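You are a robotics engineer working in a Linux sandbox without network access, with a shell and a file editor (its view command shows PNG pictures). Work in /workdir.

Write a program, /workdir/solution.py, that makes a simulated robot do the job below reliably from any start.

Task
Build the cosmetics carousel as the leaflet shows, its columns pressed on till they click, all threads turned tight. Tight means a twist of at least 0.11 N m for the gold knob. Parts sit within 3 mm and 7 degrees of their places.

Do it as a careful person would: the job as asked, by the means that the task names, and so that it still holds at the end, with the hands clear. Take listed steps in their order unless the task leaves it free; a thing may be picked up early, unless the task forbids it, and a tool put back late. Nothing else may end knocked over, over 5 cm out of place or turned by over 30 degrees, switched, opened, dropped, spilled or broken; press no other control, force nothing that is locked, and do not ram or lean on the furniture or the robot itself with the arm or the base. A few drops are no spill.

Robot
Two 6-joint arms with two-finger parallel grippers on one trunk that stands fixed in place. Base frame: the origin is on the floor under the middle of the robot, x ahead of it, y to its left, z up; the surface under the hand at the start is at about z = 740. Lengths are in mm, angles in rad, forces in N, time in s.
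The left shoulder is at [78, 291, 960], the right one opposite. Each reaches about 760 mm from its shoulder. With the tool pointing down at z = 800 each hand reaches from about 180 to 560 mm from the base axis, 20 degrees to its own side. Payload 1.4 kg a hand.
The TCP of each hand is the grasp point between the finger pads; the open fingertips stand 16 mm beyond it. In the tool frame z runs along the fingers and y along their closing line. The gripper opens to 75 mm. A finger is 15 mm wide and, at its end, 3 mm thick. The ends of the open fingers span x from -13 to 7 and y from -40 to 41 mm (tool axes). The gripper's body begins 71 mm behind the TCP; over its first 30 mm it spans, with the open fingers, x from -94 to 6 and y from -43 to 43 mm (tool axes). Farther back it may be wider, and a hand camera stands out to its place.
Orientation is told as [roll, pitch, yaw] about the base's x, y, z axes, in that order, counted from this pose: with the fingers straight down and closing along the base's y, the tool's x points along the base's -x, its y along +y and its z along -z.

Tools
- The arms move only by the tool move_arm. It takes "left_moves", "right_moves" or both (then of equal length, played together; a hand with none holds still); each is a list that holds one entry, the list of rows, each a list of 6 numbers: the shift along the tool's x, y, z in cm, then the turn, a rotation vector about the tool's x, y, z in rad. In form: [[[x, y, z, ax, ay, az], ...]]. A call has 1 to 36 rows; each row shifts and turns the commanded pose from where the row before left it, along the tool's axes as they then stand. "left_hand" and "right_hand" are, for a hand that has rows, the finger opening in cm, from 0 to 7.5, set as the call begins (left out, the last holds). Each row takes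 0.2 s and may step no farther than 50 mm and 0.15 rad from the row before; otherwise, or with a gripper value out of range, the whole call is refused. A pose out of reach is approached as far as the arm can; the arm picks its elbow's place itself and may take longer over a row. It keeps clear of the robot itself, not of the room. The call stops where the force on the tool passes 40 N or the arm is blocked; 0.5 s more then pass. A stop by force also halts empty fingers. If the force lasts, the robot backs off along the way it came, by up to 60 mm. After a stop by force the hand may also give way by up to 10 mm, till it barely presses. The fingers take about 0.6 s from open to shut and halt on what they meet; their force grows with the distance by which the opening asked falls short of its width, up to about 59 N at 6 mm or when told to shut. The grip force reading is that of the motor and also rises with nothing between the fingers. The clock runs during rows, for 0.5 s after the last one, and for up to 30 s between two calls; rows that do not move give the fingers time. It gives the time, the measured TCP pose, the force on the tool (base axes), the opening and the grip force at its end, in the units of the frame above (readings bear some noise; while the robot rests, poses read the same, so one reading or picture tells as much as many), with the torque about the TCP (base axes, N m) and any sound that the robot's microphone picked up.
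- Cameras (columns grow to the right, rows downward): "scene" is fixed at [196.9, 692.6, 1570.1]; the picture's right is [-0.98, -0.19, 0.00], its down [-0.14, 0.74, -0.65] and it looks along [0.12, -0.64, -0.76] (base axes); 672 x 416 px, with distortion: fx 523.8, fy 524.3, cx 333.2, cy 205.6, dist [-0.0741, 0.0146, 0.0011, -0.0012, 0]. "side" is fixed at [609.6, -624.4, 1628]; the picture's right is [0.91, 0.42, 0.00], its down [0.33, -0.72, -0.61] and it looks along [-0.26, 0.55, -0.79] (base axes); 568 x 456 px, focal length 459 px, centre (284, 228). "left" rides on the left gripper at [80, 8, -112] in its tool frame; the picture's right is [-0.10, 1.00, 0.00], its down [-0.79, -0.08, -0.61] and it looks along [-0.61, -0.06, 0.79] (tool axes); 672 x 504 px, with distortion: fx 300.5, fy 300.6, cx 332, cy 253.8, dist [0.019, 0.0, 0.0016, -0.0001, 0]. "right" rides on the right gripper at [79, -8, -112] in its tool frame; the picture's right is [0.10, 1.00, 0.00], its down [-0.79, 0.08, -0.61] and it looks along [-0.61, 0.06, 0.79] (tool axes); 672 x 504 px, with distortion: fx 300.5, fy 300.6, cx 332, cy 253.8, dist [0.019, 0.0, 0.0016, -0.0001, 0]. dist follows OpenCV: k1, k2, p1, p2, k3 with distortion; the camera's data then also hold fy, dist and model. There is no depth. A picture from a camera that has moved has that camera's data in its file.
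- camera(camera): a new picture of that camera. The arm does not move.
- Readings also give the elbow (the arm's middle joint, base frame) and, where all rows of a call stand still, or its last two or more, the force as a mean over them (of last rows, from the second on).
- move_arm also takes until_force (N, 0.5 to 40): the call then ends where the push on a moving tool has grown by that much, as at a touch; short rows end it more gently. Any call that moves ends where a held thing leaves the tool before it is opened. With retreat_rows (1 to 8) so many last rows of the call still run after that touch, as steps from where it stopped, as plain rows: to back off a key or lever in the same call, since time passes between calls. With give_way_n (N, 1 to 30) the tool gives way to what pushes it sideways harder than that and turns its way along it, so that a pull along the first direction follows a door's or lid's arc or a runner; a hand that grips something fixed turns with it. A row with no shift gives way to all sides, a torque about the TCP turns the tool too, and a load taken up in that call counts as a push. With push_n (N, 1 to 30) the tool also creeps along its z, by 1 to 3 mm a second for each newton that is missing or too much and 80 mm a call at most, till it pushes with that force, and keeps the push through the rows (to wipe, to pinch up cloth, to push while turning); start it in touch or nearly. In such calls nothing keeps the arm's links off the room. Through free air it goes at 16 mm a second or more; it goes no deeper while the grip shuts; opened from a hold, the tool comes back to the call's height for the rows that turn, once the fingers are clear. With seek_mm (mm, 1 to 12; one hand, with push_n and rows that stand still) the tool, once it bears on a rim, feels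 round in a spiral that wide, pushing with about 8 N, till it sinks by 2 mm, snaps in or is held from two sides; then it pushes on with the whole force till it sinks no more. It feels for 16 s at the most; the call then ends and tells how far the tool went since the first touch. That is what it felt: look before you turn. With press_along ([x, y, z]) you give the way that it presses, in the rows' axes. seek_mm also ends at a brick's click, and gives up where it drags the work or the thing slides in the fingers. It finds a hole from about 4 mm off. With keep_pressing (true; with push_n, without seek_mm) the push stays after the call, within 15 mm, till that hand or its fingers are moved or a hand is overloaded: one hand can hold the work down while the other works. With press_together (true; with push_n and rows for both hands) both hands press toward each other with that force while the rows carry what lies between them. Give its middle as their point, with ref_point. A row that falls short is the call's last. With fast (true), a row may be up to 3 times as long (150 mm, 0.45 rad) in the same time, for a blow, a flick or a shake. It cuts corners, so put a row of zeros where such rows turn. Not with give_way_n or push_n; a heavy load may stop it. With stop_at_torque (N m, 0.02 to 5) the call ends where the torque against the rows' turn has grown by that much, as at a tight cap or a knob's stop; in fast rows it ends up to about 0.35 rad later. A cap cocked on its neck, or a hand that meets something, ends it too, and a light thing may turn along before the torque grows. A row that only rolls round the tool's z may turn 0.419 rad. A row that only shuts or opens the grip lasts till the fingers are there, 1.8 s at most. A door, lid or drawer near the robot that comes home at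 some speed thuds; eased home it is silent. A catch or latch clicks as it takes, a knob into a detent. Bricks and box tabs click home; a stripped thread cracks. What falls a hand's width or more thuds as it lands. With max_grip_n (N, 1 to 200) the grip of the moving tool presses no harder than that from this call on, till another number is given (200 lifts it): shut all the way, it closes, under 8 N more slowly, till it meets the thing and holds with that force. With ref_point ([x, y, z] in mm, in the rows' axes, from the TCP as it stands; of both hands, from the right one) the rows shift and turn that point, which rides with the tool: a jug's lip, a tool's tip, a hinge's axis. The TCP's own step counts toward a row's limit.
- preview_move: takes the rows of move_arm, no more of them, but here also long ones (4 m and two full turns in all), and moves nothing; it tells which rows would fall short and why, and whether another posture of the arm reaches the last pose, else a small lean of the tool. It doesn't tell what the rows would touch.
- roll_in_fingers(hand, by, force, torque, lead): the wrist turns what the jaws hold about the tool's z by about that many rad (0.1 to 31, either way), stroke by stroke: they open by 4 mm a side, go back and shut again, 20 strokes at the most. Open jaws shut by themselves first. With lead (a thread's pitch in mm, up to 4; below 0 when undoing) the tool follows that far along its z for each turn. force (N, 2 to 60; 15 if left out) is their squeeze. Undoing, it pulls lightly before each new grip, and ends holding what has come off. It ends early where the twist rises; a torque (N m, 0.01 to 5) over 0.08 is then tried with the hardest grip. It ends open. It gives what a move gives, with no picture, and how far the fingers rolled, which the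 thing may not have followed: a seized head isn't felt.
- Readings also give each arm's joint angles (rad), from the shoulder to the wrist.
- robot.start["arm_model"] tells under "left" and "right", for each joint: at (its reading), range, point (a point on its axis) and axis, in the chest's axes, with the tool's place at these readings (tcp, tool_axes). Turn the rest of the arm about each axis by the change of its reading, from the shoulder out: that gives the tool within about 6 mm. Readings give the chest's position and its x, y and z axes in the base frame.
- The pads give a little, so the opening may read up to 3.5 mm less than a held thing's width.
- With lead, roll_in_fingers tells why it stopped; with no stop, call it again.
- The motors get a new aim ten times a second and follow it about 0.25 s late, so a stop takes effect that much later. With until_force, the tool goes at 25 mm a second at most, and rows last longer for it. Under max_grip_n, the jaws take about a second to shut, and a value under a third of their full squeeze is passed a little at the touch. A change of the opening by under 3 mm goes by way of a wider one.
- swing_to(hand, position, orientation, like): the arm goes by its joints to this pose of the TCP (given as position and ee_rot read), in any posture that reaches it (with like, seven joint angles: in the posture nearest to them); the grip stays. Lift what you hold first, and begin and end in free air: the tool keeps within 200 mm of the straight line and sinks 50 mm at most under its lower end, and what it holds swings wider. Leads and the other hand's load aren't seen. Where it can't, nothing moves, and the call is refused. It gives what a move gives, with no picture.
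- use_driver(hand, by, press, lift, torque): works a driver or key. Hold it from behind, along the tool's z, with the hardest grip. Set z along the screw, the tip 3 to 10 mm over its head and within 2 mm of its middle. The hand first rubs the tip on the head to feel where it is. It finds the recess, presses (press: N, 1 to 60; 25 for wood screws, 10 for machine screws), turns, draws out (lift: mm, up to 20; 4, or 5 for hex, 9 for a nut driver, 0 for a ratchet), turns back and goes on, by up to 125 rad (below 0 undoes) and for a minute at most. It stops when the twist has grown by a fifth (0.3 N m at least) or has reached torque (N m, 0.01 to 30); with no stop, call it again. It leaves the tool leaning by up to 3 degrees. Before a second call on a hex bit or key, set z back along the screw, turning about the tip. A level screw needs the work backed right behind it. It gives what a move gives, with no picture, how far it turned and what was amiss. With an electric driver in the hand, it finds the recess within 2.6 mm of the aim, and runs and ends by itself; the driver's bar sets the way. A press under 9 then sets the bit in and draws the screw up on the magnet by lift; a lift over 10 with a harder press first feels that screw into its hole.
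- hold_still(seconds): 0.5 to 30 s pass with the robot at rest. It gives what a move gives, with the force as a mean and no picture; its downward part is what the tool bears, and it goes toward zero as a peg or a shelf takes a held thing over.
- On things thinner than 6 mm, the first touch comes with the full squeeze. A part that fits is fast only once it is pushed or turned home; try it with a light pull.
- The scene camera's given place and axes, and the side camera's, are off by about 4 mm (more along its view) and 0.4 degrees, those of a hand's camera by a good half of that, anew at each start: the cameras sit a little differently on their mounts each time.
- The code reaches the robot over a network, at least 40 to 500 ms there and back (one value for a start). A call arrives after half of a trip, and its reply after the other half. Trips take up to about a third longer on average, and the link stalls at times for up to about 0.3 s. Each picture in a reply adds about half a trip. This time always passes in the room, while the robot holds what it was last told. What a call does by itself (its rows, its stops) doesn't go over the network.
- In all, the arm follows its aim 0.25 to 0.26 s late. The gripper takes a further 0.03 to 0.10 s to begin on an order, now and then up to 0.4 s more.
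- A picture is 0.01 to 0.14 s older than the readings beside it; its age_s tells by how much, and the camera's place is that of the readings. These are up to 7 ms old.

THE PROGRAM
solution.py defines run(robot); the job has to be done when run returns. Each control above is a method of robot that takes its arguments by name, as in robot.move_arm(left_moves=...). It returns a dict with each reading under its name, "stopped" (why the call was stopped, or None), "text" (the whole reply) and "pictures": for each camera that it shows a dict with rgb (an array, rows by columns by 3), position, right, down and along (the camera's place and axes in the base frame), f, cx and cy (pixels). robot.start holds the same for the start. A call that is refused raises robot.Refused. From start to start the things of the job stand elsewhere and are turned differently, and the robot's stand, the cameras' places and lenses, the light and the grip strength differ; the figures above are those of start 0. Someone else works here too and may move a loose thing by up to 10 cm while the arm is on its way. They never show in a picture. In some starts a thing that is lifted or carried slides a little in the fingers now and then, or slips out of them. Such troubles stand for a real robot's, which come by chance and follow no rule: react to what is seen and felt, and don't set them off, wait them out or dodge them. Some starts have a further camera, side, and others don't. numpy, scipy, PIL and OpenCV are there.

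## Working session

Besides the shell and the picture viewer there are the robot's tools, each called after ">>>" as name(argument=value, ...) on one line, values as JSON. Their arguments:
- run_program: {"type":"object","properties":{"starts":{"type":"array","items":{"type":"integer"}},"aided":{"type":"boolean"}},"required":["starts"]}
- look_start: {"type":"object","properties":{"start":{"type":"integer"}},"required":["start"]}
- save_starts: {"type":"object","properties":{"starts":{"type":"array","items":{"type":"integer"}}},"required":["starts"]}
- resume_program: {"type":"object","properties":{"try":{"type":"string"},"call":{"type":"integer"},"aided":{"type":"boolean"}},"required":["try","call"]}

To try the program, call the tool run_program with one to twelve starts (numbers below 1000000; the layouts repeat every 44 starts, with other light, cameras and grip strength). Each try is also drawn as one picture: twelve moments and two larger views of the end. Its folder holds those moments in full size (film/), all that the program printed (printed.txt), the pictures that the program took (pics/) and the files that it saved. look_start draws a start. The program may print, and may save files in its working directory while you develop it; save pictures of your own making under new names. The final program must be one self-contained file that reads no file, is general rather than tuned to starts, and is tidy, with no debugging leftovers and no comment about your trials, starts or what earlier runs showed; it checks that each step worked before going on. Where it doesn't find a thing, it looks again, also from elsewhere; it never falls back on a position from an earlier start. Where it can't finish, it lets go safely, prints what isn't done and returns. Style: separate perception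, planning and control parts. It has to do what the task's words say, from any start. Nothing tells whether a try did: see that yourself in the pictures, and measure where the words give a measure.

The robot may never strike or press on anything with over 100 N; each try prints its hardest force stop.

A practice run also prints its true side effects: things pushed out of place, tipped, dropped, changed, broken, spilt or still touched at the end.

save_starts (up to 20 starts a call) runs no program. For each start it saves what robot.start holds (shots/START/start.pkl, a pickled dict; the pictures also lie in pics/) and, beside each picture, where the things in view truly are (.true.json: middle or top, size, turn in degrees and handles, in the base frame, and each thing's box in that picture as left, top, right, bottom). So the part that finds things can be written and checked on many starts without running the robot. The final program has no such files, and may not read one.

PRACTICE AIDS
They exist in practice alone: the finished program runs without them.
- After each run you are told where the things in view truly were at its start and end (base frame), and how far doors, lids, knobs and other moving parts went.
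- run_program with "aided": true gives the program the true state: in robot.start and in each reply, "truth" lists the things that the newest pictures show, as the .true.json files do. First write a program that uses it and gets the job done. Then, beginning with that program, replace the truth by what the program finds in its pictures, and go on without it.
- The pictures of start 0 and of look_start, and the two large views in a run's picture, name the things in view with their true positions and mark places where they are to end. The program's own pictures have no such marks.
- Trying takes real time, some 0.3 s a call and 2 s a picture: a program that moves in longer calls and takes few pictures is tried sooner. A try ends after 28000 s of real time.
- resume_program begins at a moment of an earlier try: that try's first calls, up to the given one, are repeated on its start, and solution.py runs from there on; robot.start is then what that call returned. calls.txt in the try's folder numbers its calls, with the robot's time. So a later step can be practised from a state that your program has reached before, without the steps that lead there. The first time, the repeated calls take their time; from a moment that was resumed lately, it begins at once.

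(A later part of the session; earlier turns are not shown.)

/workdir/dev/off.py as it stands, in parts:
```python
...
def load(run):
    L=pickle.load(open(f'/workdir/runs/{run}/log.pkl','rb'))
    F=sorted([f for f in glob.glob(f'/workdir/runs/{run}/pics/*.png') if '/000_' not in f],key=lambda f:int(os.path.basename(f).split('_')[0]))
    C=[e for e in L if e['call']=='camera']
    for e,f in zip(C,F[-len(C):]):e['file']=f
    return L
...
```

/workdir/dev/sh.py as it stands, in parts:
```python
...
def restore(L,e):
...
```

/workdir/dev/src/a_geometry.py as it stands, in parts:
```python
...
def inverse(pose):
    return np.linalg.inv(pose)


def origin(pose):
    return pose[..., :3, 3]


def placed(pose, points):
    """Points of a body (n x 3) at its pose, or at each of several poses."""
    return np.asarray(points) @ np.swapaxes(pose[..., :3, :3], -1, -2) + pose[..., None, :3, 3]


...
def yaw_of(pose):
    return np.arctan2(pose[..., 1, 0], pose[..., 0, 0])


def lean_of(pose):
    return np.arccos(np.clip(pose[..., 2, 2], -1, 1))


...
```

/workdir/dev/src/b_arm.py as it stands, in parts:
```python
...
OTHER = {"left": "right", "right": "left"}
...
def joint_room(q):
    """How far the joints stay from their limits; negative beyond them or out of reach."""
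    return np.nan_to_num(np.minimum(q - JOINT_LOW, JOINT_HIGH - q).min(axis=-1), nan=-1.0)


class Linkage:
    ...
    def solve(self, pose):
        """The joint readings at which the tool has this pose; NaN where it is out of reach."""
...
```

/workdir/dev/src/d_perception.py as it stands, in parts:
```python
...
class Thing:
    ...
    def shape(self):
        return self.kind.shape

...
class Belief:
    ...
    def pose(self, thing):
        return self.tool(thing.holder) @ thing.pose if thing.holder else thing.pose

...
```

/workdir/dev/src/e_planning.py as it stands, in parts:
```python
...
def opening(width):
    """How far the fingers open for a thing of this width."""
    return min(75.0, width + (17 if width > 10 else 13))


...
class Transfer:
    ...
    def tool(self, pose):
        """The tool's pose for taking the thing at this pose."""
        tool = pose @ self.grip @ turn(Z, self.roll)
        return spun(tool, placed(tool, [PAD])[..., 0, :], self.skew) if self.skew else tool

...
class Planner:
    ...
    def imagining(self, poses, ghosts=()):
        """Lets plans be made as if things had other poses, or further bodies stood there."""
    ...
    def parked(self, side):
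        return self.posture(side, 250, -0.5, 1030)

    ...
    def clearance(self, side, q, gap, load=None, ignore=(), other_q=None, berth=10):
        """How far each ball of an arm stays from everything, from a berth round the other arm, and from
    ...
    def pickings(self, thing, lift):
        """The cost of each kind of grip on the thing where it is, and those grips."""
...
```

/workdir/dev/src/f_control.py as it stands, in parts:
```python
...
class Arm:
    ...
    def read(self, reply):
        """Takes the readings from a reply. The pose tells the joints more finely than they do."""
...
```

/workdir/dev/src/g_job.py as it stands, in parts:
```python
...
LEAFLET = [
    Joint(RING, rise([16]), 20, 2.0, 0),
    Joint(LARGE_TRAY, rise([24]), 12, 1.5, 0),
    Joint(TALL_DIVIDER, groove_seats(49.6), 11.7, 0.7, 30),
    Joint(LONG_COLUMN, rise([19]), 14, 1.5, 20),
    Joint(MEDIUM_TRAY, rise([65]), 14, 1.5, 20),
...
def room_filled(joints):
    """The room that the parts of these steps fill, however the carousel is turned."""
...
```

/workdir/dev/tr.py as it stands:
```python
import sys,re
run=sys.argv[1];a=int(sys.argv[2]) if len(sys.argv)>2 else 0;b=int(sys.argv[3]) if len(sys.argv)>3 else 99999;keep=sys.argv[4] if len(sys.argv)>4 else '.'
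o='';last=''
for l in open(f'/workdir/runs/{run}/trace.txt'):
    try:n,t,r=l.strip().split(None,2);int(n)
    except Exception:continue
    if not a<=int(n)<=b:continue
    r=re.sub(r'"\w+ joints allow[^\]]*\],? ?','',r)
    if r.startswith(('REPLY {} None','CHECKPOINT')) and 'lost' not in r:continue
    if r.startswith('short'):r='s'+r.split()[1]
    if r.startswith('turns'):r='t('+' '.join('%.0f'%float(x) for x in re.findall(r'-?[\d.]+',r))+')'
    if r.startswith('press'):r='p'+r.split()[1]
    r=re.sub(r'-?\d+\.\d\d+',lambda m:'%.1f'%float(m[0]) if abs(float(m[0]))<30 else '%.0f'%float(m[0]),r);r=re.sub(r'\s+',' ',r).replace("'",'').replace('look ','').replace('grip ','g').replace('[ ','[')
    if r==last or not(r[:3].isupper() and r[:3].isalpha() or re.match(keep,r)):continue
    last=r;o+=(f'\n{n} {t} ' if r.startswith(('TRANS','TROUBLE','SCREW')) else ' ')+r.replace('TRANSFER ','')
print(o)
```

View /workdir/dev/m.png

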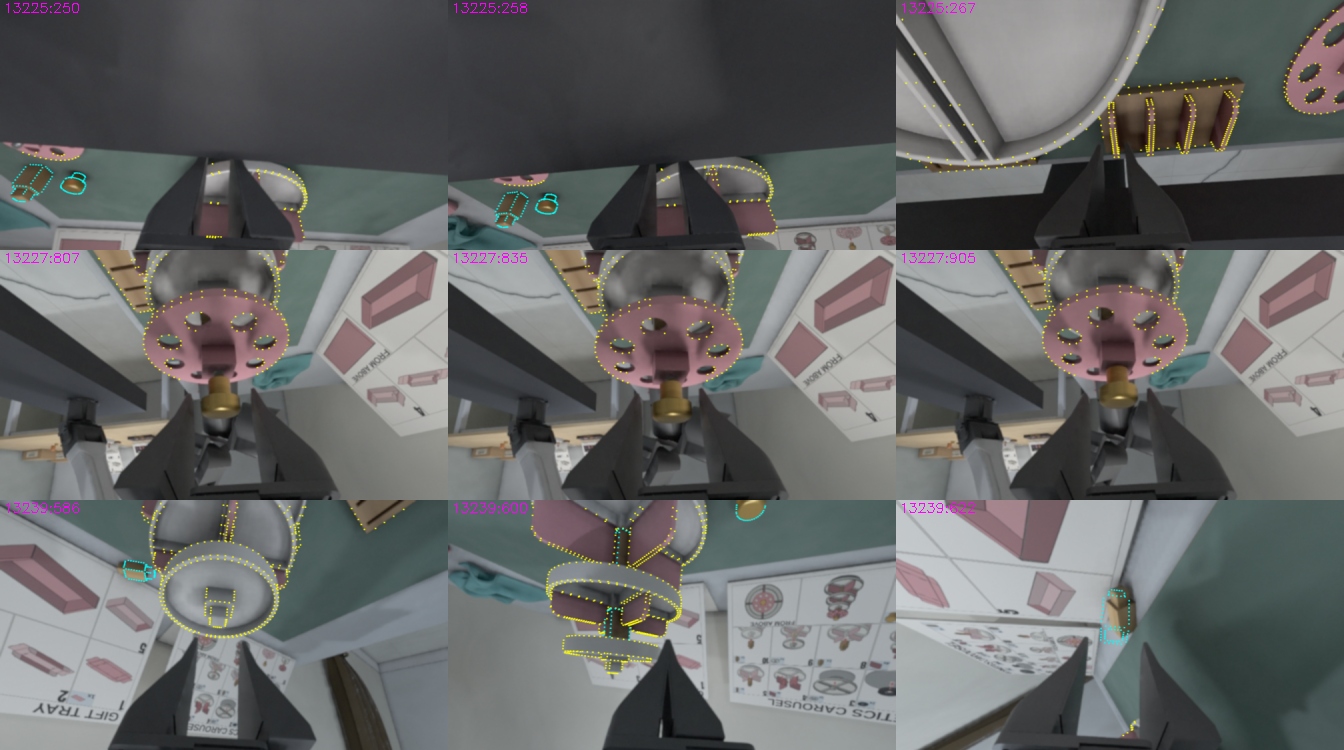

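```bash
cd /workdir; cat dev/why.py; cat > /tmp/a.py <<'E'
exec(open('/workdir/dev/sh.py').read())
run='018_start13239';L=load(run)
E=[e for e in L if 'state' in e]
for n in (0,480,569,586):
    e=[e for e in E if e['n']>=n][0];job=restore(L,e);sc=job.scene;pl=job.planner;t=sc.things[17]
    mat,mp=sc.mat;c=placed(inverse(mp)@t.pose,t.shape.corners)
    print(e['n'],placed(t.pose,[t.shape.centre])[0],t.pose[:3,2],t.pose[2,:3],'beyond',(c[:,0]-mat.corners[:,0].max()).min(),(c[:,0]-mat.corners[:,0].max()).max(),'mat',origin(mp),yaw_of(mp),mat.corners.max(0),np.sort(pl.pickings(t,29)[0])[:3])
S=pickle.load(open('/workdir/dev/sur/39.sur','rb'));print(origin(S['mat']),S['half'],[(origin(p),p[:3,2]) for p in S['poses'][-3:-1]])
E
python /tmp/a.py;  python dev/tr.py 018_start13229 430 486 'g' | cut -c1-200; python dev/tr.py 018_start13238 404 486  | cut -c1-900
```

```text
def why(pl,thing,goals,lift):
    sc=pl.scene
    for name,places in(('pick',thing.pose[None]),('place',np.array(goals))):
        for side in SIDES:
            w,poses,_=grips(thing.kind)[0];T=places[:,None,None]@(symmetries(thing.kind)@poses[:,None]);o=[]
            for c in range(len(poses)):
                t=T[:,c].reshape(-1,4,4);ok=t[:,2,2]<-.2;ch='.'
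                for k,(st,gap) in enumerate(((t,opening(w)),(t,w),(t@rise(-BACK_OFF),opening(w)),(rise(lift)@t,w))):
                    q=sc.linkages[side].solve(st);ok=ok&(joint_room(q)>.04)
                    if not ok.any():ch='.-bl'[k];break
                    r=pl.clearance(side,np.nan_to_num(q),gap,None,[thing],pl.parked(OTHER[side]));m=np.where(ok,r.min(1),-99);ok=ok&(m>-.5)
                    if not ok.any():ch='[%s%d]'%('OCBL'[k],r[m.argmax()].argmin());break
                else:ch='+'
                o.append(ch)
            print('  ',name,side[0],origin(places[0]).round(),''.join(o))
_tr=Planner.transfer
def tr(s,*a):
    o=_tr(s,*a)
    if o is None:why(s,*a)
    return o
Planner.transfer=tr
33 [ 724.22 -154.34  750.38] [ 0.53 -0.85 -0.01] [-1.    0.04 -0.01] beyond -0.6023392729374564 39.190908030465806 mat [ 522.74 -100.83    0.  ] 0.025635409721966984 [178.79 360.19 748.  ] [12.2 13.5 13.5]
484 [ 724.29 -154.36  750.34] [ 0.53 -0.85 -0.01] [-1.    0.02 -0.01] beyond -0.31579989450241897 39.11232412198339 mat [ 522.74 -100.83    0.  ] 0.025635409721966984 [178.79 360.19 748.  ] [inf inf inf]
570 [ 724.37 -154.11  750.22] [ 0.53 -0.85 -0.01] [-1.    0.02 -0.01] beyond -0.3186916735243699 39.307585304621085 mat [ 522.74 -100.83    0.  ] 0.025635409721966984 [178.79 360.19 748.  ] [inf inf inf]
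586 [ 719.46 -144.99  749.41] [-0.48  0.88 -0.05] [-1.   -0.04 -0.05] beyond -0.36888171914944223 38.01908893364666 mat [ 522.74 -100.83    0.  ] 0.025635409721966984 [178.79 360.19 748.  ] [inf inf inf]
[ 522.16 -100.82    0.  ] [179.53 360.73 374.  ] [(array([ 711.01, -134.59,  750.05]), array([ 0.52, -0.86,  0.02])), (array([ 704.55, -300.49,  750.35]), array([0.96, 0.  , 0.29]))]
 g(17.0,) 17.0
439 757s sc18 [686. -16. 749.] l 22 tilt 60 skew0.7 g(0, 200) 29.4 g(65.6,) 65.4
447 772s TROUBLE the fingers did not close on the short column
447 772s sc18 [686. -17. 749.] l 22 tilt 57 skew0.7 g(0, 200) 29.3 g(65.6,) 65.3
457 792s TROUBLE the fingers did not close on the short column
457 792s sc18 [685. -17. 748.] l 22 tilt 56 skew-1 g(0, 200) 28.7 g(75.0,) 74.8
467 811s TROUBLE the fingers did not close on the short column
467 811s sc18 [687. -15. 749.] l 22 tilt 55 skew0.7 g(0, 200) 29.7 g(65.6,) 65.6
476 829s TROUBLE the fingers did not close on the short column
476 829s sc18 [687. -17. 748.] l 22 tilt 56 skew-1 g(0, 200) 29.1 g(75.0,) 74.9
486 849s TROUBLE the fingers did not close on the short column
486 849s sc18 [687. -16. 748.] l 22 tilt 55 skew0.7

404 690s lc16 [561. 96. 747.] l 22 tilt 45 l lt1:68/44 sc18!:25/88 gk19!:29/41 t(0 -3 7 0) g(0, 200) 21.0 l lt1:72/39 lc16*:91/74 sc18!:38/91 gk19!:10/45 l lt1:73/28 lc16*:84/72 sc18!:0/0 gk19!:0/0 t(11 5 -2 -2) t(12 0 1 -2) low 1.6 1.6 s7.3 REPLY {heard: snap} None p8 g(39.0,) 39.2 l lt1:83/36 sc18!:0/0 gk19!:0/0 OK [0.4 -0.5 0.2 1.6 -0.5 1.2] r lc16!:0/0 sc18!:24/100 gk19!:34/100 r lc16!:0/0 sc18!:0/0 gk19!:0/0
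```

```bash
cd /workdir; cat > /tmp/a.py <<'E'
exec(open('/workdir/dev/sh.py').read())
run='018_start13239';L=load(run)
E=[e for e in L if 'state' in e];tr=None
for n in (0,50,100,200,300,480,569):
    e=[e for e in E if e['n']>=n][0];job=restore(L,e);sc=job.scene;pl=job.planner;t=sc.things[17]
    c,T=pl.pickings(t,29)
    if tr is None:tr=[T[i] for i in np.argsort(c)[:3]]
    with pl.imagining({},[(room_filled(LEAFLET[:8]),job.foot.pose)]):later=pl.pickings(t,25)[0].min()
    print(e['n'],c.min().round(1),np.isfinite(c).sum(),'later',later.round(1),end=' ')
    for x in tr:
        q=sc.linkages[x.side].solve(x.tool(t.pose));r=pl.clearance(x.side,q,opening(x.span),None,[t],pl.parked(OTHER[x.side]))
        print('|',x.side[0],x.width,x.skew,'tilt %.0f room %.2f clr %.1f ball %d'%(180-57.3*lean_of(x.tool(t.pose)),joint_room(q),r.min(),r.argmin()),end=' ')
    print(q)
E
python /tmp/a.py; python dev/sh.py big 018_start13239 622,330,190,100 018_start13238 33 raw 34 raw 78
```

```text
33 12.2 6 later 13.4 | r 22 1 tilt 45 room 0.26 clr 0.7 ball 32 | r 49 0 tilt 47 room 0.15 clr -0.4 ball 50 | r 49 0 tilt 47 room 0.15 clr -0.4 ball 50 [ 0.17  1.44  0.49  0.4  -0.29 -0.31]
53 12.1 6 later 13.4 | r 22 1 tilt 45 room 0.26 clr 0.7 ball 32 | r 49 0 tilt 47 room 0.15 clr -0.3 ball 50 | r 49 0 tilt 47 room 0.15 clr -0.3 ball 50 [ 0.17  1.44  0.49  0.4  -0.29 -0.31]
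100 15.2 4 later 15.0 | r 22 1 tilt 45 room 0.28 clr -16.2 ball 32 | r 49 0 tilt 46 room 0.11 clr -0.1 ball 50 | r 49 0 tilt 46 room 0.11 clr -0.1 ball 50 [ 0.17  1.45  0.45  0.43 -0.28 -0.31]
202 14.4 4 later 14.3 | r 22 1 tilt 46 room 0.32 clr -17.8 ball 32 | r 49 0 tilt 46 room 0.13 clr 0.4 ball 50 | r 49 0 tilt 46 room 0.13 clr 0.4 ball 50 [ 0.17  1.44  0.47  0.43 -0.26 -0.32]
301 11.7 4 later 11.6 | r 22 1 tilt 45 room 0.30 clr -16.2 ball 32 | r 49 0 tilt 47 room 0.20 clr -0.3 ball 50 | r 49 0 tilt 47 room 0.20 clr -0.3 ball 50 [ 0.17  1.42  0.54  0.38 -0.28 -0.31]
484 inf 0 later inf | r 22 1 tilt 44 room 0.21 clr -14.3 ball 31 | r 49 0 tilt 46 room 0.10 clr -0.7 ball 50 | r 49 0 tilt 46 room 0.10 clr -0.7 ball 50 [ 0.17  1.46  0.44  0.44 -0.29 -0.3 ]
570 inf 0 later inf | r 22 1 tilt 44 room 0.24 clr -14.4 ball 32 | r 49 0 tilt 46 room 0.08 clr -0.9 ball 50 | r 49 0 tilt 46 room 0.08 clr -0.9 ball 50 [ 0.17  1.47  0.42  0.46 -0.29 -0.31]
```

View /workdir/dev/m.png

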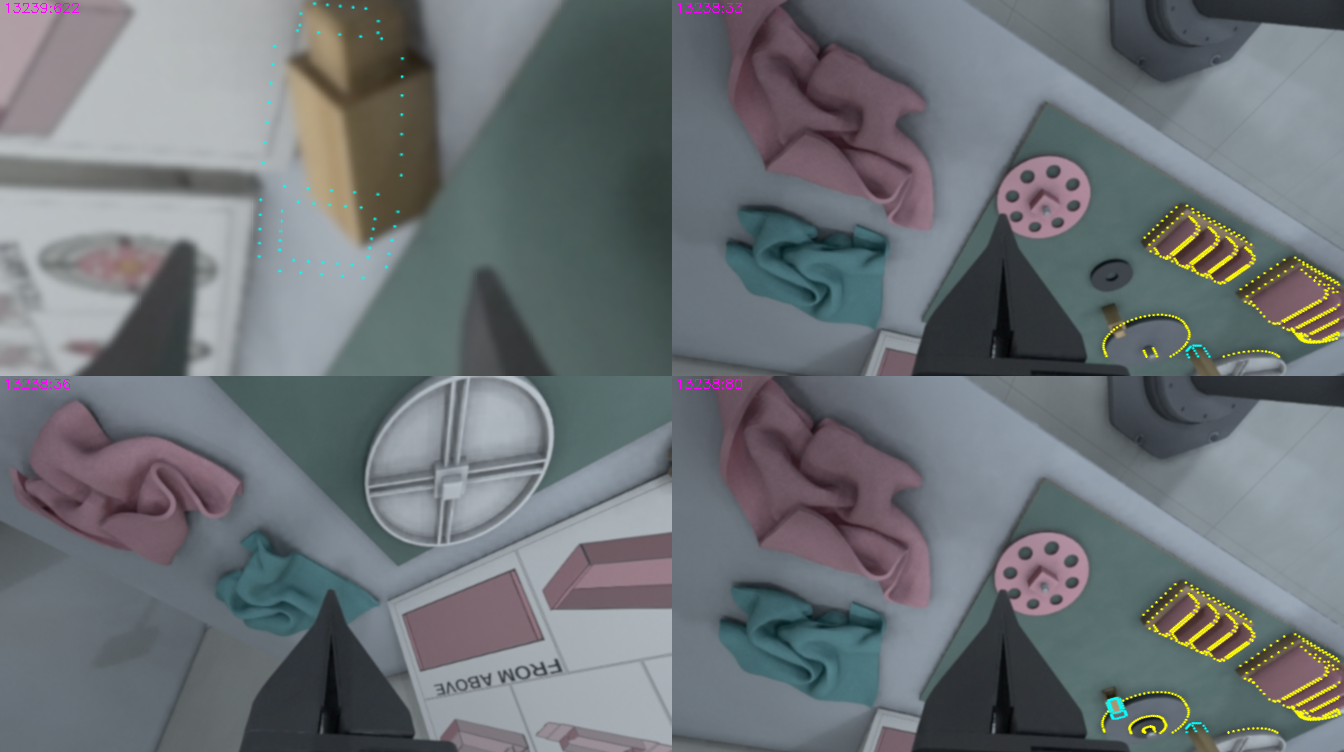

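```bash
cd /workdir; wc -l dev/src/*.py dev/*.py; cat dev/src/a_geometry.py dev/src/b_arm.py
```

```text
   132 dev/src/a_geometry.py
   123 dev/src/b_arm.py
   266 dev/src/c_parts.py
   686 dev/src/d_perception.py
   398 dev/src/e_planning.py
   620 dev/src/f_control.py
   233 dev/src/g_job.py
    79 dev/ba.py
    26 dev/base.py
    41 dev/cal1.py
    45 dev/cal2.py
     8 dev/cal3.py
    45 dev/cal4.py
     9 dev/cal5.py
    35 dev/cal6.py
    12 dev/cam.py
    23 dev/crops.py
    16 dev/dv.py
    11 dev/e1.py
    16 dev/e2.py
    24 dev/e3.py
    32 dev/e4.py
    21 dev/e5.py
    38 dev/e6.py
    42 dev/e7.py
     9 dev/e8.py
    11 dev/ed.py
    42 dev/fa.py
    43 dev/fitkin.py
     5 dev/ft.py
    82 dev/hooks.py
    20 dev/ins.py
    19 dev/jump.py
    62 dev/kin.py
    18 dev/kn.py
    27 dev/kp.py
    17 dev/ks.py
    21 dev/lay.py
     8 dev/lg.py
    61 dev/mock.py
    12 dev/mont.py
    31 dev/off.py
     9 dev/pp.py
    30 dev/rp.py
    32 dev/rs.py
    24 dev/sh.py
    41 dev/slab.py
    19 dev/sv.py
    12 dev/t1.py
    20 dev/t10.py
    18 dev/t11.py
    23 dev/t2.py
    16 dev/t3.py
    11 dev/t4.py
    15 dev/t5.py
    13 dev/t6.py
    13 dev/t7.py
    12 dev/t8.py
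    16 dev/t9.py
     7 dev/tg.py
    11 dev/top.py
    16 dev/tr.py
   101 dev/vis0.py
    21 dev/why.py
     8 dev/wrap.py
    19 dev/zoom.py
  3976 total
"""Builds the cosmetics carousel with two soft arms and their hand cameras.

The file has these parts: geometry, the arms' model, the parts' model, perception, planning,
control, and the job itself. Lengths are in mm, angles in rad, forces in N. A pose is a 4 x 4
matrix; a twist is a shift and a rotation vector that move a pose about its own origin.
"""
import itertools
from collections import Counter
from contextlib import contextmanager, suppress
from dataclasses import dataclass, replace

import cv2
import numpy as np
from scipy.sparse.csgraph import dijkstra
from scipy.spatial.distance import cdist
from scipy.spatial.transform import Rotation

# ======================================================================================
# Geometry
# ======================================================================================

X, Y, Z = 0, 1, 2
UP = np.array([0.0, 0.0, 1.0])
QUARTER = np.pi / 2


def norm(v):
    return np.sqrt(np.sum(np.square(v), axis=-1))


def unit(v):
    return v / (norm(v)[..., None] + 1e-12)


def wrapped(angle, period=2 * np.pi):
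    return (angle + period / 2) % period - period / 2


def grid(*axes):
    """Every combination of the given values, as one flat array for each axis."""
    return [a.ravel() for a in np.meshgrid(*axes, indexing="ij")]


def batches(count, size):
    """Slices that take a long array a few entries at a time, to spare memory."""
    return [slice(first, first + size) for first in range(0, count, size)]


def turn(axis, angle):
    angle = np.asarray(angle, float)
    pose = np.tile(np.eye(4), angle.shape + (1, 1))
    i, j = (axis + 1) % 3, (axis + 2) % 3
    pose[..., i, i] = pose[..., j, j] = np.cos(angle)
    pose[..., j, i] = np.sin(angle)
    pose[..., i, j] = -pose[..., j, i]
    return pose


def shift(by):
    by = np.asarray(by, float)
    pose = np.tile(np.eye(4), by.shape[:-1] + (1, 1))
    pose[..., :3, 3] = by
    return pose


def rise(height):
    return shift(np.multiply.outer(height, UP))


def inverse(pose):
    return np.linalg.inv(pose)


def origin(pose):
    return pose[..., :3, 3]


def placed(pose, points):
    """Points of a body (n x 3) at its pose, or at each of several poses."""
    return np.asarray(points) @ np.swapaxes(pose[..., :3, :3], -1, -2) + pose[..., None, :3, 3]


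def twisted(pose, twist):
    twist = np.array(twist, float)
    moved = shift(origin(pose) + twist[..., :3])
    moved[..., :3, :3] = Rotation.from_rotvec(twist[..., 3:]).as_matrix() @ pose[..., :3, :3]
    return moved


def twist_between(start, end):
    rotation = end[..., :3, :3] @ np.swapaxes(start[..., :3, :3], -1, -2)
    return np.concatenate([origin(end) - origin(start),
                           Rotation.from_matrix(rotation).as_rotvec()], axis=-1)


def lever(centre, point):
    """Maps a body's twist about centre to the same motion told about point."""
    matrix = np.eye(6)
    matrix[:3, 3:] = np.cross(np.eye(3), point - centre).T
    return matrix


def axes_of(pose):
    """Maps a twist in the pose's own axes to the axes that the pose is given in."""
    return np.kron(np.eye(2), pose[:3, :3])


def yaw_of(pose):
    return np.arctan2(pose[..., 1, 0], pose[..., 0, 0])


def lean_of(pose):
    return np.arccos(np.clip(pose[..., 2, 2], -1, 1))


def spun(pose, centre, angle):
    """The pose turned about the upright line through centre."""
    return shift(centre) @ turn(Z, angle) @ shift(-centre) @ pose


def turned_like(pose, other, period):
    """The pose turned about its own z by whole periods, or freely if period is 0, to be like other."""
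    relative = inverse(pose) @ other
    angle = np.arctan2(relative[1, 0] - relative[0, 1], relative[0, 0] + relative[1, 1])
    return pose @ turn(Z, np.round(angle / period) * period if period else angle)


def pointing(heading, tilt):
    """A tool's turn: fingers down, then tilted toward the heading, with a level closing line."""
    return turn(Z, heading) @ turn(Y, np.pi - np.asarray(tilt))


# ======================================================================================
# The arms' model
# ======================================================================================

SIDES = {"left": 1, "right": -1}
OTHER = {"left": "right", "right": "left"}
JOINT_LOW = np.array([-2.0, -1.2, 0.34, -1.535, -1.535, -2.059])
JOINT_HIGH = np.array([2.0, 2.05, 2.9, 1.535, 1.535, 2.059])
ELBOW_OFFSET = 60.0
PAD = np.array([-0.5, 0, 9.5])  # the point between the fingertips that takes hold, in the tool's axes
MID_PAD = np.array([-2, 0, 5])  # the same for a thing that may roll between the fingers
STIFFNESS = np.array([80.0, 80.0, 80.0, 10.0, 10.0, 10.0])  # N m per rad

# The ways in which a real arm differs from its readings, and how large these tend to be.
BASE, ZERO, LINK, TOOL, SAG, PLAY, MOUNT, DRIFT = (
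    slice(a, b) for a, b in itertools.pairwise([0, 6, 12, 15, 18, 24, 30, 36, 42]))
ERROR_MEAN = np.r_[0, 0, 0, 0, -0.014, 0, np.zeros(12), np.array([0, 0.8, 0.7, 6, 5.5, 0]) / 1e3,
                   np.array([1.2, 0.8, 0.8, 1.3, 1.2, 0.8]) / 1e3, np.zeros(12)]
ERROR_SPREAD = np.r_[11, 4, 4, 0.004, 0.007, 0, np.array([10, 10, 14, 40, 25, 50]) / 1e3,
                     1.2, 1.2, 1.2, 2, 2, 3, np.array([0, 0.4, 0.4, 2, 3, 0]) / 1e3,
                     np.full(6, 0.8e-3), 2, 2, 3, np.full(3, 0.005),
                     np.array([1, 0.8, 0.8, 1.5, 1.5, 1.5]) / 1e3]

# Balls that enclose the robot: (x, z, radius) along a finger, and (x, y, z, radius) on each link.
FINGER_BALLS = np.array([(4.5, 13.8, 3), (-5.5, 13.8, 3), (4, 7, 3), (-11, 7, 3), (3.5, -2, 3.5), (-7, -2, 3.5),
                         (-17, -2, 3.5), (2, -16, 4.5), (-13, -16, 4.5), (-27, -16, 4.5), (-2, -38, 8),
                         (-21, -38, 8), (-39, -38, 8), (-5, -60, 12), (-30, -60, 12), (-54, -60, 12)])
LINK_BALLS = {
    1: [(0, 0, z, 45) for z in (160, 212, 264)],
    2: [(-ELBOW_OFFSET, 0, z, 40) for z in range(0, 246, 49)],
    3: [(0, 0, 74, 40), (-62, 0, 74, 40)],
    6: [(x, y, -86, 17) for x in (-9, -32, -56, -79) for y in (-28, 0, 28)]
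       + [(-87, y, -78, 9) for y in (-36, -14, 14, 36)] + [(-1, y, -78, 9) for y in (-36, 36)]
       + [(-44, 0, -122, 36), (50, 0, -120, 12), (85, 8, -119, 21), (85, -8, -119, 21)],
}


def gravity_load(q):
    """The torque that the arm's own weight puts on each joint, in N m."""
    fore = q[..., 1] + q[..., 2]
    pitch = fore + q[..., 3]
    load = np.zeros(np.shape(q))
    load[..., 4] = 0.65 * np.cos(pitch) * np.sin(q[..., 4])
    load[..., 3] = (1.06 + 0.65 * np.cos(q[..., 4])) * np.sin(pitch)
    load[..., 2] = load[..., 3] + 5.04 * np.sin(fore) - 1.23 * np.cos(fore)
    load[..., 1] = load[..., 2] + 8.54 * np.sin(q[..., 1])
    return load


def joint_room(q):
    """How far the joints stay from their limits; negative beyond them or out of reach."""
    return np.nan_to_num(np.minimum(q - JOINT_LOW, JOINT_HIGH - q).min(axis=-1), nan=-1.0)


class Linkage:
    """Where an arm's links are for given joint readings. Without errors: as the robot reads it."""

    def __init__(self, side, mount=np.eye(4), errors=np.zeros(len(ERROR_MEAN))):
        self.side, self.mount, self.errors = side, mount, errors
        self.base = twisted(shift([60, 300 * SIDES[side], 960]), errors[BASE])
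        self.upper, self.fore, self.wrist = np.array([264, 245, 74.3]) + errors[LINK]
        self.hand = np.array([44, 0, 166]) + errors[TOOL]

    def corrected(self, change):
        return Linkage(self.side, self.mount, self.errors + change)

    def bend(self, q):
        return self.errors[ZERO] + self.errors[DRIFT] + self.errors[SAG] * gravity_load(q)

    def frames(self, q, slack=0.0):
        """The poses of the six links and the tool. slack tells which way each gear last drove."""
        q = np.moveaxis(q + self.bend(q) - self.errors[PLAY] * slack, -1, 0)
        steps = [self.base @ turn(Z, q[0]), shift([20, 0, 0]) @ turn(Y, q[1]),
                 rise(self.upper) @ turn(Y, q[2]),
                 shift([-ELBOW_OFFSET, 0, self.fore]) @ turn(Y, q[3]),
                 rise(self.wrist) @ turn(X, q[4]), turn(Z, q[5]), shift(self.hand)]
        return list(itertools.accumulate(steps, np.matmul))

    def tool(self, q, slack=0.0):
        return self.frames(q, slack)[-1]

    def camera(self, q, slack=0.0):
        return self.tool(q, slack) @ twisted(self.mount, self.errors[MOUNT])

    def jacobian(self, q, point):
        """The twist of the tool about a point for a turn of each joint."""
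        columns = []
        for frame, axis in zip(self.frames(q), (Z, Y, Y, Y, X, Z)):
            columns.append(np.r_[np.cross(frame[:3, axis], point - origin(frame)), frame[:3, axis]])
        return np.transpose(columns)

    def solve(self, pose):
        """The joint readings at which the tool has this pose; NaN where it is out of reach."""
        wrist = inverse(self.base) @ pose @ shift(-self.hand)
        x, y, z = np.moveaxis(origin(wrist), -1, 0)
        azimuth = np.arctan2(y, x)
        m = turn(Z, -azimuth) @ wrist
        pitch = np.arctan2(m[..., 0, 2], m[..., 2, 2]) % (2 * np.pi)
        out, up = np.hypot(x, y) - 20 - self.wrist * np.sin(pitch), z - self.wrist * np.cos(pitch)
        fore = np.hypot(ELBOW_OFFSET, self.fore)
        cosine = (out ** 2 + up ** 2 - self.upper ** 2 - fore ** 2) / (2 * self.upper * fore)
        fold = np.arccos(np.where(np.abs(cosine) <= 1, cosine, np.nan))
        shoulder = np.arctan2(out, up) - np.arctan2(fore * np.sin(fold), self.upper + fore * cosine)
        elbow = fold + np.arctan2(ELBOW_OFFSET, self.fore)
        q = np.stack([azimuth, shoulder, elbow, pitch - shoulder - elbow,
                      -np.arcsin(np.clip(m[..., 1, 2], -1, 1)),
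                      np.arctan2(m[..., 1, 0], m[..., 1, 1])], axis=-1)
        return q - self.bend(q - self.bend(q))


def robot_balls(linkage, q, gap, load=None):
    """The centres and radii of balls round an arm and what it holds."""
    x, z, radius = FINGER_BALLS.T
    hand = [np.c_[x, side * (gap / 2 + radius), z, radius] for side in (1, -1)]
    if load:
        points = placed(load.pose, np.r_[load.shape.corners, load.shape.inside][::2])
        hand.append(np.c_[points, np.full(len(points), 0.15 * load.shape.size)])
    balls = [(link, np.array(b, float)) for link, b in [*LINK_BALLS.items(), (6, np.vstack(hand))]]
    frames = linkage.frames(q)
    return (np.concatenate([placed(frames[link], b[:, :3]) for link, b in balls], axis=-2),
            np.concatenate([b[:, 3] for _, b in balls]))
```

```bash
cd /workdir; cat dev/src/c_parts.py
```

```text
# ======================================================================================
# The parts' model
# ======================================================================================

TABLE_TOP = 740.0
MAT_TOP = TABLE_TOP + 8


class Shape:
    """A rigid body as samples of its edges, for seeing it, and as solids, for keeping clear of it.

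    An edge sample holds its point, its direction, the normals of the two faces that meet there,
    its weight, and whether the first face is always the brighter side.
    """

    def __init__(self, colour=None):
        self.colour = colour
        self.edges = np.zeros((0, 14))
        self.boxes, self.tubes = [], []

    def line(self, start, end, face, other_face, count, weight=1.0, bright=False, copies=1):
        """Adds a straight edge, and copies of it spread evenly round the z axis."""
        start, end = np.array(start, float), np.array(end, float)
        points = start + np.outer((np.arange(count) + 1) / (count + 1), end - start)
        vectors = unit(np.array([end - start, face, other_face], float))
        for pose in turn(Z, np.arange(copies) * 2 * np.pi / copies):
            rest = np.r_[placed(pose, vectors).ravel(), weight / count, bright]
            self.edges = np.r_[self.edges, np.c_[placed(pose, points), np.tile(rest, (count, 1))]]
        return self

    def turned(self, profile, sides, weight=1.0, bright=False):
        """Adds the edges of a square or round body. Its profile of (radius, height) points runs
        with the material on the left."""
        points = np.insert(np.array(profile, float), 1, 0, axis=1)
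        faces = unit(np.cross([0, 1, 0], np.diff(points, axis=0)))
        to_corner = np.outer(points[:, 0] * np.tan(np.pi / sides), [0, 1, 0])
        count, share = (5, 1.0) if sides == 4 else (1, 6 / sides)
        for i in range(1, len(faces)):
            if np.cross(faces[i], faces[i - 1])[1] > 0:
                upper, lower = sorted(faces[i - 1:i + 1], key=lambda face: -face[2])
                self.line(points[i] - to_corner[i], points[i] + to_corner[i], upper, lower, count,
                          weight * share * (1 if upper[2] > 0.1 else 0.5),
                          bright and upper[2] > 0.9, sides)
        corners = points + to_corner
        for i, face in enumerate(faces):
            height = points[i + 1, 2] - points[i, 2]
            if height > 7:
                beside = placed(turn(Z, 2 * np.pi / sides), [face])[0]
                self.line(corners[i], corners[i + 1], face, beside, int(2 + height / 7),
                          weight * min(1.5, height / 20), copies=sides)
        return self

    def box(self, half_x, half_y, low, high, at=(0, 0)):
        self.boxes.append(np.array([[*at, (low + high) / 2], [half_x, half_y, (high - low) / 2]]))
        return self

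    def tube(self, inner, outer, low, high):
        self.tubes.append((inner, outer, low, high))
        return self

    def join(self, other, pose):
        """Adds another shape that stands square to this one; if it is round, on the same axis."""
        vectors = other.edges[:, 3:12].reshape(-1, 3) @ pose[:3, :3].T
        edges = np.c_[placed(pose, other.edges[:, :3]), vectors.reshape(-1, 9), other.edges[:, 12:]]
        self.edges = np.r_[self.edges, edges]
        self.boxes += [np.array([placed(pose, [centre])[0], np.abs(pose[:3, :3]) @ half])
                       for centre, half in other.boxes]
        self.tubes += [(inner, outer, low + pose[2, 3], high + pose[2, 3])
                       for inner, outer, low, high in other.tubes]
        return self

    def hulls(self, inset=0.0):
        """The corner points of each solid."""
        signs = np.transpose(grid([-1, 1], [-1, 1], [-1, 1]))
        hulls = [centre + signs * np.maximum(half - inset, 0) for centre, half in self.boxes]
        for _, outer, low, high in self.tubes:
            angle, z = grid(np.arange(12) * np.pi / 6, [low + inset, high - inset])
            hulls.append(np.c_[(outer - inset) * np.cos(angle), (outer - inset) * np.sin(angle), z])
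        return hulls

    def done(self):
        self.corners = np.vstack(self.hulls())
        self.centre = (self.corners.min(axis=0) + self.corners.max(axis=0)) / 2
        self.size = norm(self.corners - self.centre).max()
        self.inside = np.vstack([hull.mean(axis=0) + scale * (hull - hull.mean(axis=0))
                                 for hull in self.hulls(1.5) for scale in (1, 0.6)])
        return self

    def distance(self, points):
        """How far points lie from the body; negative inside it."""
        beyond = [np.abs(points - centre) - half for centre, half in self.boxes]
        radius, z = norm(points[..., :2]), points[..., 2]
        for inner, outer, low, high in self.tubes:
            beyond.append(np.stack([np.maximum(radius - outer, (inner or -outer) - radius),
                                    np.maximum(z - high, low - z)], axis=-1))
        return np.min([norm(np.maximum(b, 0)) + np.minimum(b.max(axis=-1), 0) for b in beyond], axis=0)

    def hides(self, eye, points, skin=0.4):
        """Which of the points the body hides from the eye."""
        ray = eye - points
        ray[np.abs(ray) < 1e-9] = 1e-9
        hidden = np.zeros(len(points), bool)
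        for centre, half in self.boxes:
            a, b = (centre - half + skin - points) / ray, (centre + half - skin - points) / ray
            hidden |= (np.maximum(np.minimum(a, b).max(axis=1), 0)
                       < np.minimum(np.maximum(a, b).min(axis=1), 1))
        nearest = -np.sum(points[:, :2] * ray[:, :2], axis=1) / np.sum(ray[:, :2] ** 2, axis=1)
        for inner, outer, low, high in self.tubes:
            a, b = (low + skin - points[:, 2]) / ray[:, 2], (high - skin - points[:, 2]) / ray[:, 2]
            enter, leave = np.maximum(np.minimum(a, b), 0), np.minimum(np.maximum(a, b), 1)
            first, last, least = (norm(points[:, :2] + t[:, None] * ray[:, :2])
                                  for t in (enter, leave, np.clip(nearest, enter, leave)))
            hidden |= (enter < leave) & (least < outer - skin) & (np.maximum(first, last) > inner + skin)
        return hidden


def foot_shape():
    shape = Shape("grey").turned([(0, 0), (71.85, 0), (71.85, 10.1), (70.15, 11.8), (0, 11.8)], 64)
    shape.turned([(7.9, 16), (7.9, 34.2), (6.1, 36), (0, 36)], 20, weight=0.5)
    return shape.tube(0, 70.2, 0, 11.8).tube(0, 30, 11.8, 16).tube(0, 6.9, 16, 35).done()


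def ring_shape():
    shape = Shape("black").turned([(9.3, 0), (29, 0), (29, 7.5), (28.5, 8), (9.3, 8)], 48)
    shape.turned([(29, 8), (9.4, 8), (9.4, 0)], 20, weight=0.4)
    return shape.tube(9.8, 28.5, 0, 8).done()


def add_peg(shape, low):
    shape.turned([(7, low), (7, low + 12), (5, low + 14), (0, low + 14)], 4,
                 weight=0.3 if shape.colour == "white" else 0.7)
    return shape.box(6.6, 6.6, low, low + 12.6)


def tray_shape(radius, grooves):
    inner = radius - 2.85
    shape = Shape("white").turned([(radius, 0.7), (radius, 14.9), (inner, 14.9), (inner, 3)], 64, bright=True)
    shape.turned([(0, 0.7), (radius - 0.2, 0.7), (radius - 0.2, 2)], 64, weight=0.4)
    shape.tube(0, radius - 0.2, 0, 3).tube(inner, radius - 0.2, 0, 14.9)
    shape.turned([(12, 14 if grooves else 3), (12, 18.9), (0, 18.9)], 4, bright=True).box(12, 12, 3, 19)
    if grooves:
        shape.box(inner - 1, 5.4, 3, 14.7).box(5.4, inner - 1, 3, 14.7)
        for side in (1, -1):
            for y, facing, weight in ((5.5 * side, side, 0.7), (2.6 * side, -side, 0.2)):
                shape.line([14, y, 14.7], [radius - 5, y, 14.7], UP, [0, facing, 0], 6, weight,
                           bright=True, copies=4)
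    return add_peg(shape, 19).done()


def plate_shape():
    shape = Shape("pink").turned([(52.1, 0.6), (52.1, 4.45), (0, 4.45)], 56).tube(0, 52, 0, 4.4)
    shape.turned([(0, 0.6), (51.9, 0.6), (51.9, 2)], 56, weight=0.5)
    shape.turned([(12, 4.45), (12, 19), (0, 19)], 4, weight=0.5).box(12, 12, 4, 19)
    shape.turned([(2.9, 19), (2.9, 30.3), (2.2, 31), (0, 31)], 16, weight=0.4).tube(0, 2.6, 19, 30.6)
    hole = Shape().turned([(9, 4.45), (7.7, 4.45), (7.7, 0)], 10, weight=0.3)
    for pose in turn(Z, (np.arange(8) + 0.5) * np.pi / 4):
        shape.join(hole, pose @ shift([36, 0, 0]))
    return shape.done()


def column_shape(height):
    shape = Shape("bamboo").turned([(0, 0), (10.9, 0), (10.9, height), (0, height)], 4)
    shape.turned([(7.5, 5), (7.5, 0), (10.9, 0)], 4, weight=0.6)
    return add_peg(shape.box(11, 11, 0, height), height).done()


def knob_shape():
    head = [(10.3 + 3.1 * np.cos(a), 14.4 + 3.7 * np.sin(a)) for a in np.linspace(-QUARTER, 0, 4)]
    head += [(10.3 + 3.1 * np.cos(a), 22.8 + 2.1 * np.sin(a)) for a in np.linspace(0, QUARTER, 4)]
    shape = Shape("gold").turned([(7.5, 10.7), *head, (0, 24.9)], 40)
    shape.turned([(3.5, 0), (7.5, 0), (7.5, 10.7)], 24, weight=0.8)
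    shape.line([3.4, -1, 0], [3.4, 1, 0], -UP, [-1, 0, 0], 1, 0.3, bright=True, copies=16)
    return shape.tube(0, 7.5, 0, 10.7).tube(0, 12.2, 12.2, 24).done()


def divider_shape(half_length, height):
    flat, side_height = half_length - 10, height - 10
    shape = Shape("pink").box(half_length, 2, 0, height - 7).box(half_length - 7, 2, side_height, height)
    shape.line([-flat, 2, height], [flat, 2, height], UP, [0, 1, 0], 14, 1.5, copies=2)
    shape.line([-half_length, 2, 0], [half_length, 2, 0], -UP, [0, 1, 0], 12, copies=2)
    shape.line([half_length, -2, 0], [half_length, 2, 0], -UP, [1, 0, 0], 2, 0.7, copies=2)
    for y in (2, -2):
        shape.line([half_length, y, 0], [half_length, y, side_height], [1, 0, 0], [0, y, 0], 6, copies=2)
        for pose in shift([flat, y, side_height]) @ turn(Y, [0.3, 0.8, 1.3]):
            shape.line(*placed(pose, [[-1, 0, 10], [1, 0, 10]]), pose[:3, 2], [0, y, 0], 1, 0.2, copies=2)
    return shape.done()


def rack_shape(half_width):
    shape = Shape("pink bamboo").box(half_width, 64, 0, 14.2)
    for z, face, weight in ((14.2, UP, 1.5), (0, -UP, 0.5)):
        shape.line([half_width, -64, z], [half_width, 64, z], face, [1, 0, 0], 12, weight, copies=2)
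        shape.line([-half_width, 64, z], [half_width, 64, z], face, [0, 1, 0], 8, weight, copies=2)
    return shape.done()


def fingers_shape(gap):
    """The outline of the two fingers as the hand's camera sees it, in the tool's axes."""
    shape = Shape("black").box(0.1, 0.1, 0, 0.1)
    ends = np.array([[(6.21, 1.77, 9.97), (6.26, 5.79, -12.94)], [(6.49, 7.15, -17.93), (6.59, 21.94, -53.6)],
                     [(5.62, 0.5, 12.14), (5.62, 1.5, 12.14)], [(-9.05, -0.98, 8.66), (-44.8, 0.81, -33.8)],
                     [(0.93, -0.84, 12.3), (-7.03, -0.72, 11.71)]]) + [0, gap / 2, 0]
    for side in (1, -1):
        lower, upper, tip, back, sole = ends * [1, side, 1]
        shape.line(*lower, [1, 0, 0], [0, side, 0.6], 10, 2).line(*upper, [1, 0, 0], [0, side, 0.6], 12, 2)
        shape.line(*tip, [1, 0, 0], UP, 1)
        if gap > 30:
            shape.line(*back, [0, -side, 0], [-0.8, 0, 0.6], 12, 2).line(*sole, [0, -side, 0], UP, 3)
    return shape.done()


def resting(yaws, tips=(0,), rolls=(0,)):
    """Turns in which a part may be found."""
    yaw, tip, roll = grid(np.radians(yaws), np.radians(tips), np.radians(rolls))
    return turn(Z, yaw) @ turn(Y, tip) @ turn(Z, roll)


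def lowest(shape, pose):
    return placed(pose, shape.corners)[..., 2].min(axis=-1)


def grounded(shape, turns):
    """Poses with these turns in which the shape's middle is over the origin and its lowest point at z = 0."""
    poses = turns @ shift(-shape.centre)
    return rise(-lowest(shape, poses)) @ poses


@dataclass(eq=False)
class Kind:
    """What is known of a kind of part beforehand."""
    name: str
    shape: Shape
    rests: np.ndarray  # turns in which it may be found
    blob: tuple  # from above: a height at which it fills a disc, that disc's radius, a radius beyond it
    hold: tuple  # at what height the fingers take it, how wide it is there, and its weight
    period: float = QUARTER  # the turn about its z that leaves it the same; 0 if it is round


AROUND = range(0, 360, 15)
COLUMN_RESTS = np.r_[resting(range(0, 90, 22), (0, 180)), resting(AROUND, (60, 80, 90, 100, 120))]
DIVIDER_RESTS = np.r_[resting(range(0, 180, 15)), resting(AROUND, (45, 70, 90), (90,))]
TRAY_RESTS = resting(range(0, 90, 18))
KNOB_RESTS = np.r_[resting([0], (0, 180)), resting(AROUND[::2], (65, 90, 120, 150))]
RACK_RESTS = resting(range(0, 180, 10))

FOOT = Kind("foot", foot_shape(), resting([0]), (12, 66, 80), (28, 16, 2), 0)
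RING = Kind("glide ring", ring_shape(), resting([0]), (6, 26, 36), (10.5, 58, 0.2), 0)
LARGE_TRAY = Kind("large tray", tray_shape(90, True), TRAY_RESTS, (10, 85, 98), (31, 14, 1.1))
MEDIUM_TRAY = Kind("medium tray", tray_shape(70, True), TRAY_RESTS, (10, 65, 78), (31, 14, 0.7))
SMALL_TRAY = Kind("small tray", tray_shape(52, False), TRAY_RESTS, (10, 48, 60), (31, 14, 0.4))
PLATE = Kind("brush plate", plate_shape(), resting(range(0, 90, 15)), (4, 49, 58), (16.5, 24, 0.4))
LONG_COLUMN = Kind("long column", column_shape(65), COLUMN_RESTS, (9, 9, 45), (55, 22, 0.2))
SHORT_COLUMN = Kind("short column", column_shape(35), COLUMN_RESTS, (9, 9, 35), (30, 22, 0.1))
KNOB = Kind("gold knob", knob_shape(), KNOB_RESTS, (12, 8, 28), (19, 27, 0.2), 0)
TALL_DIVIDER = Kind("tall divider", divider_shape(36.5, 57.7), DIVIDER_RESTS, (4, 24, 55), (45, 4, 0.2), np.pi)
LOW_DIVIDER = Kind("low divider", divider_shape(26.5, 33.7), DIVIDER_RESTS, (4, 14, 40), (25, 4, 0.1), np.pi)
TALL_RACK = Kind("rack of the tall dividers", rack_shape(42.6), RACK_RESTS, (20, 50, 95), (), np.pi)
LOW_RACK = Kind("rack of the low dividers", rack_shape(32.6), RACK_RESTS, (16, 45, 85), (), np.pi)
DIVIDERS, COLUMNS = (TALL_DIVIDER, LOW_DIVIDER), (LONG_COLUMN, SHORT_COLUMN)
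ASIDE = (RING, *DIVIDERS)  # parts that the next one is not fitted to

PLATFORM = Shape().box(165, 435, 775, 860, at=(-2, 0)).done()
for mount_y in (300, -300):
    PLATFORM.box(48, 48, 860, 1000, at=(60, mount_y))
```

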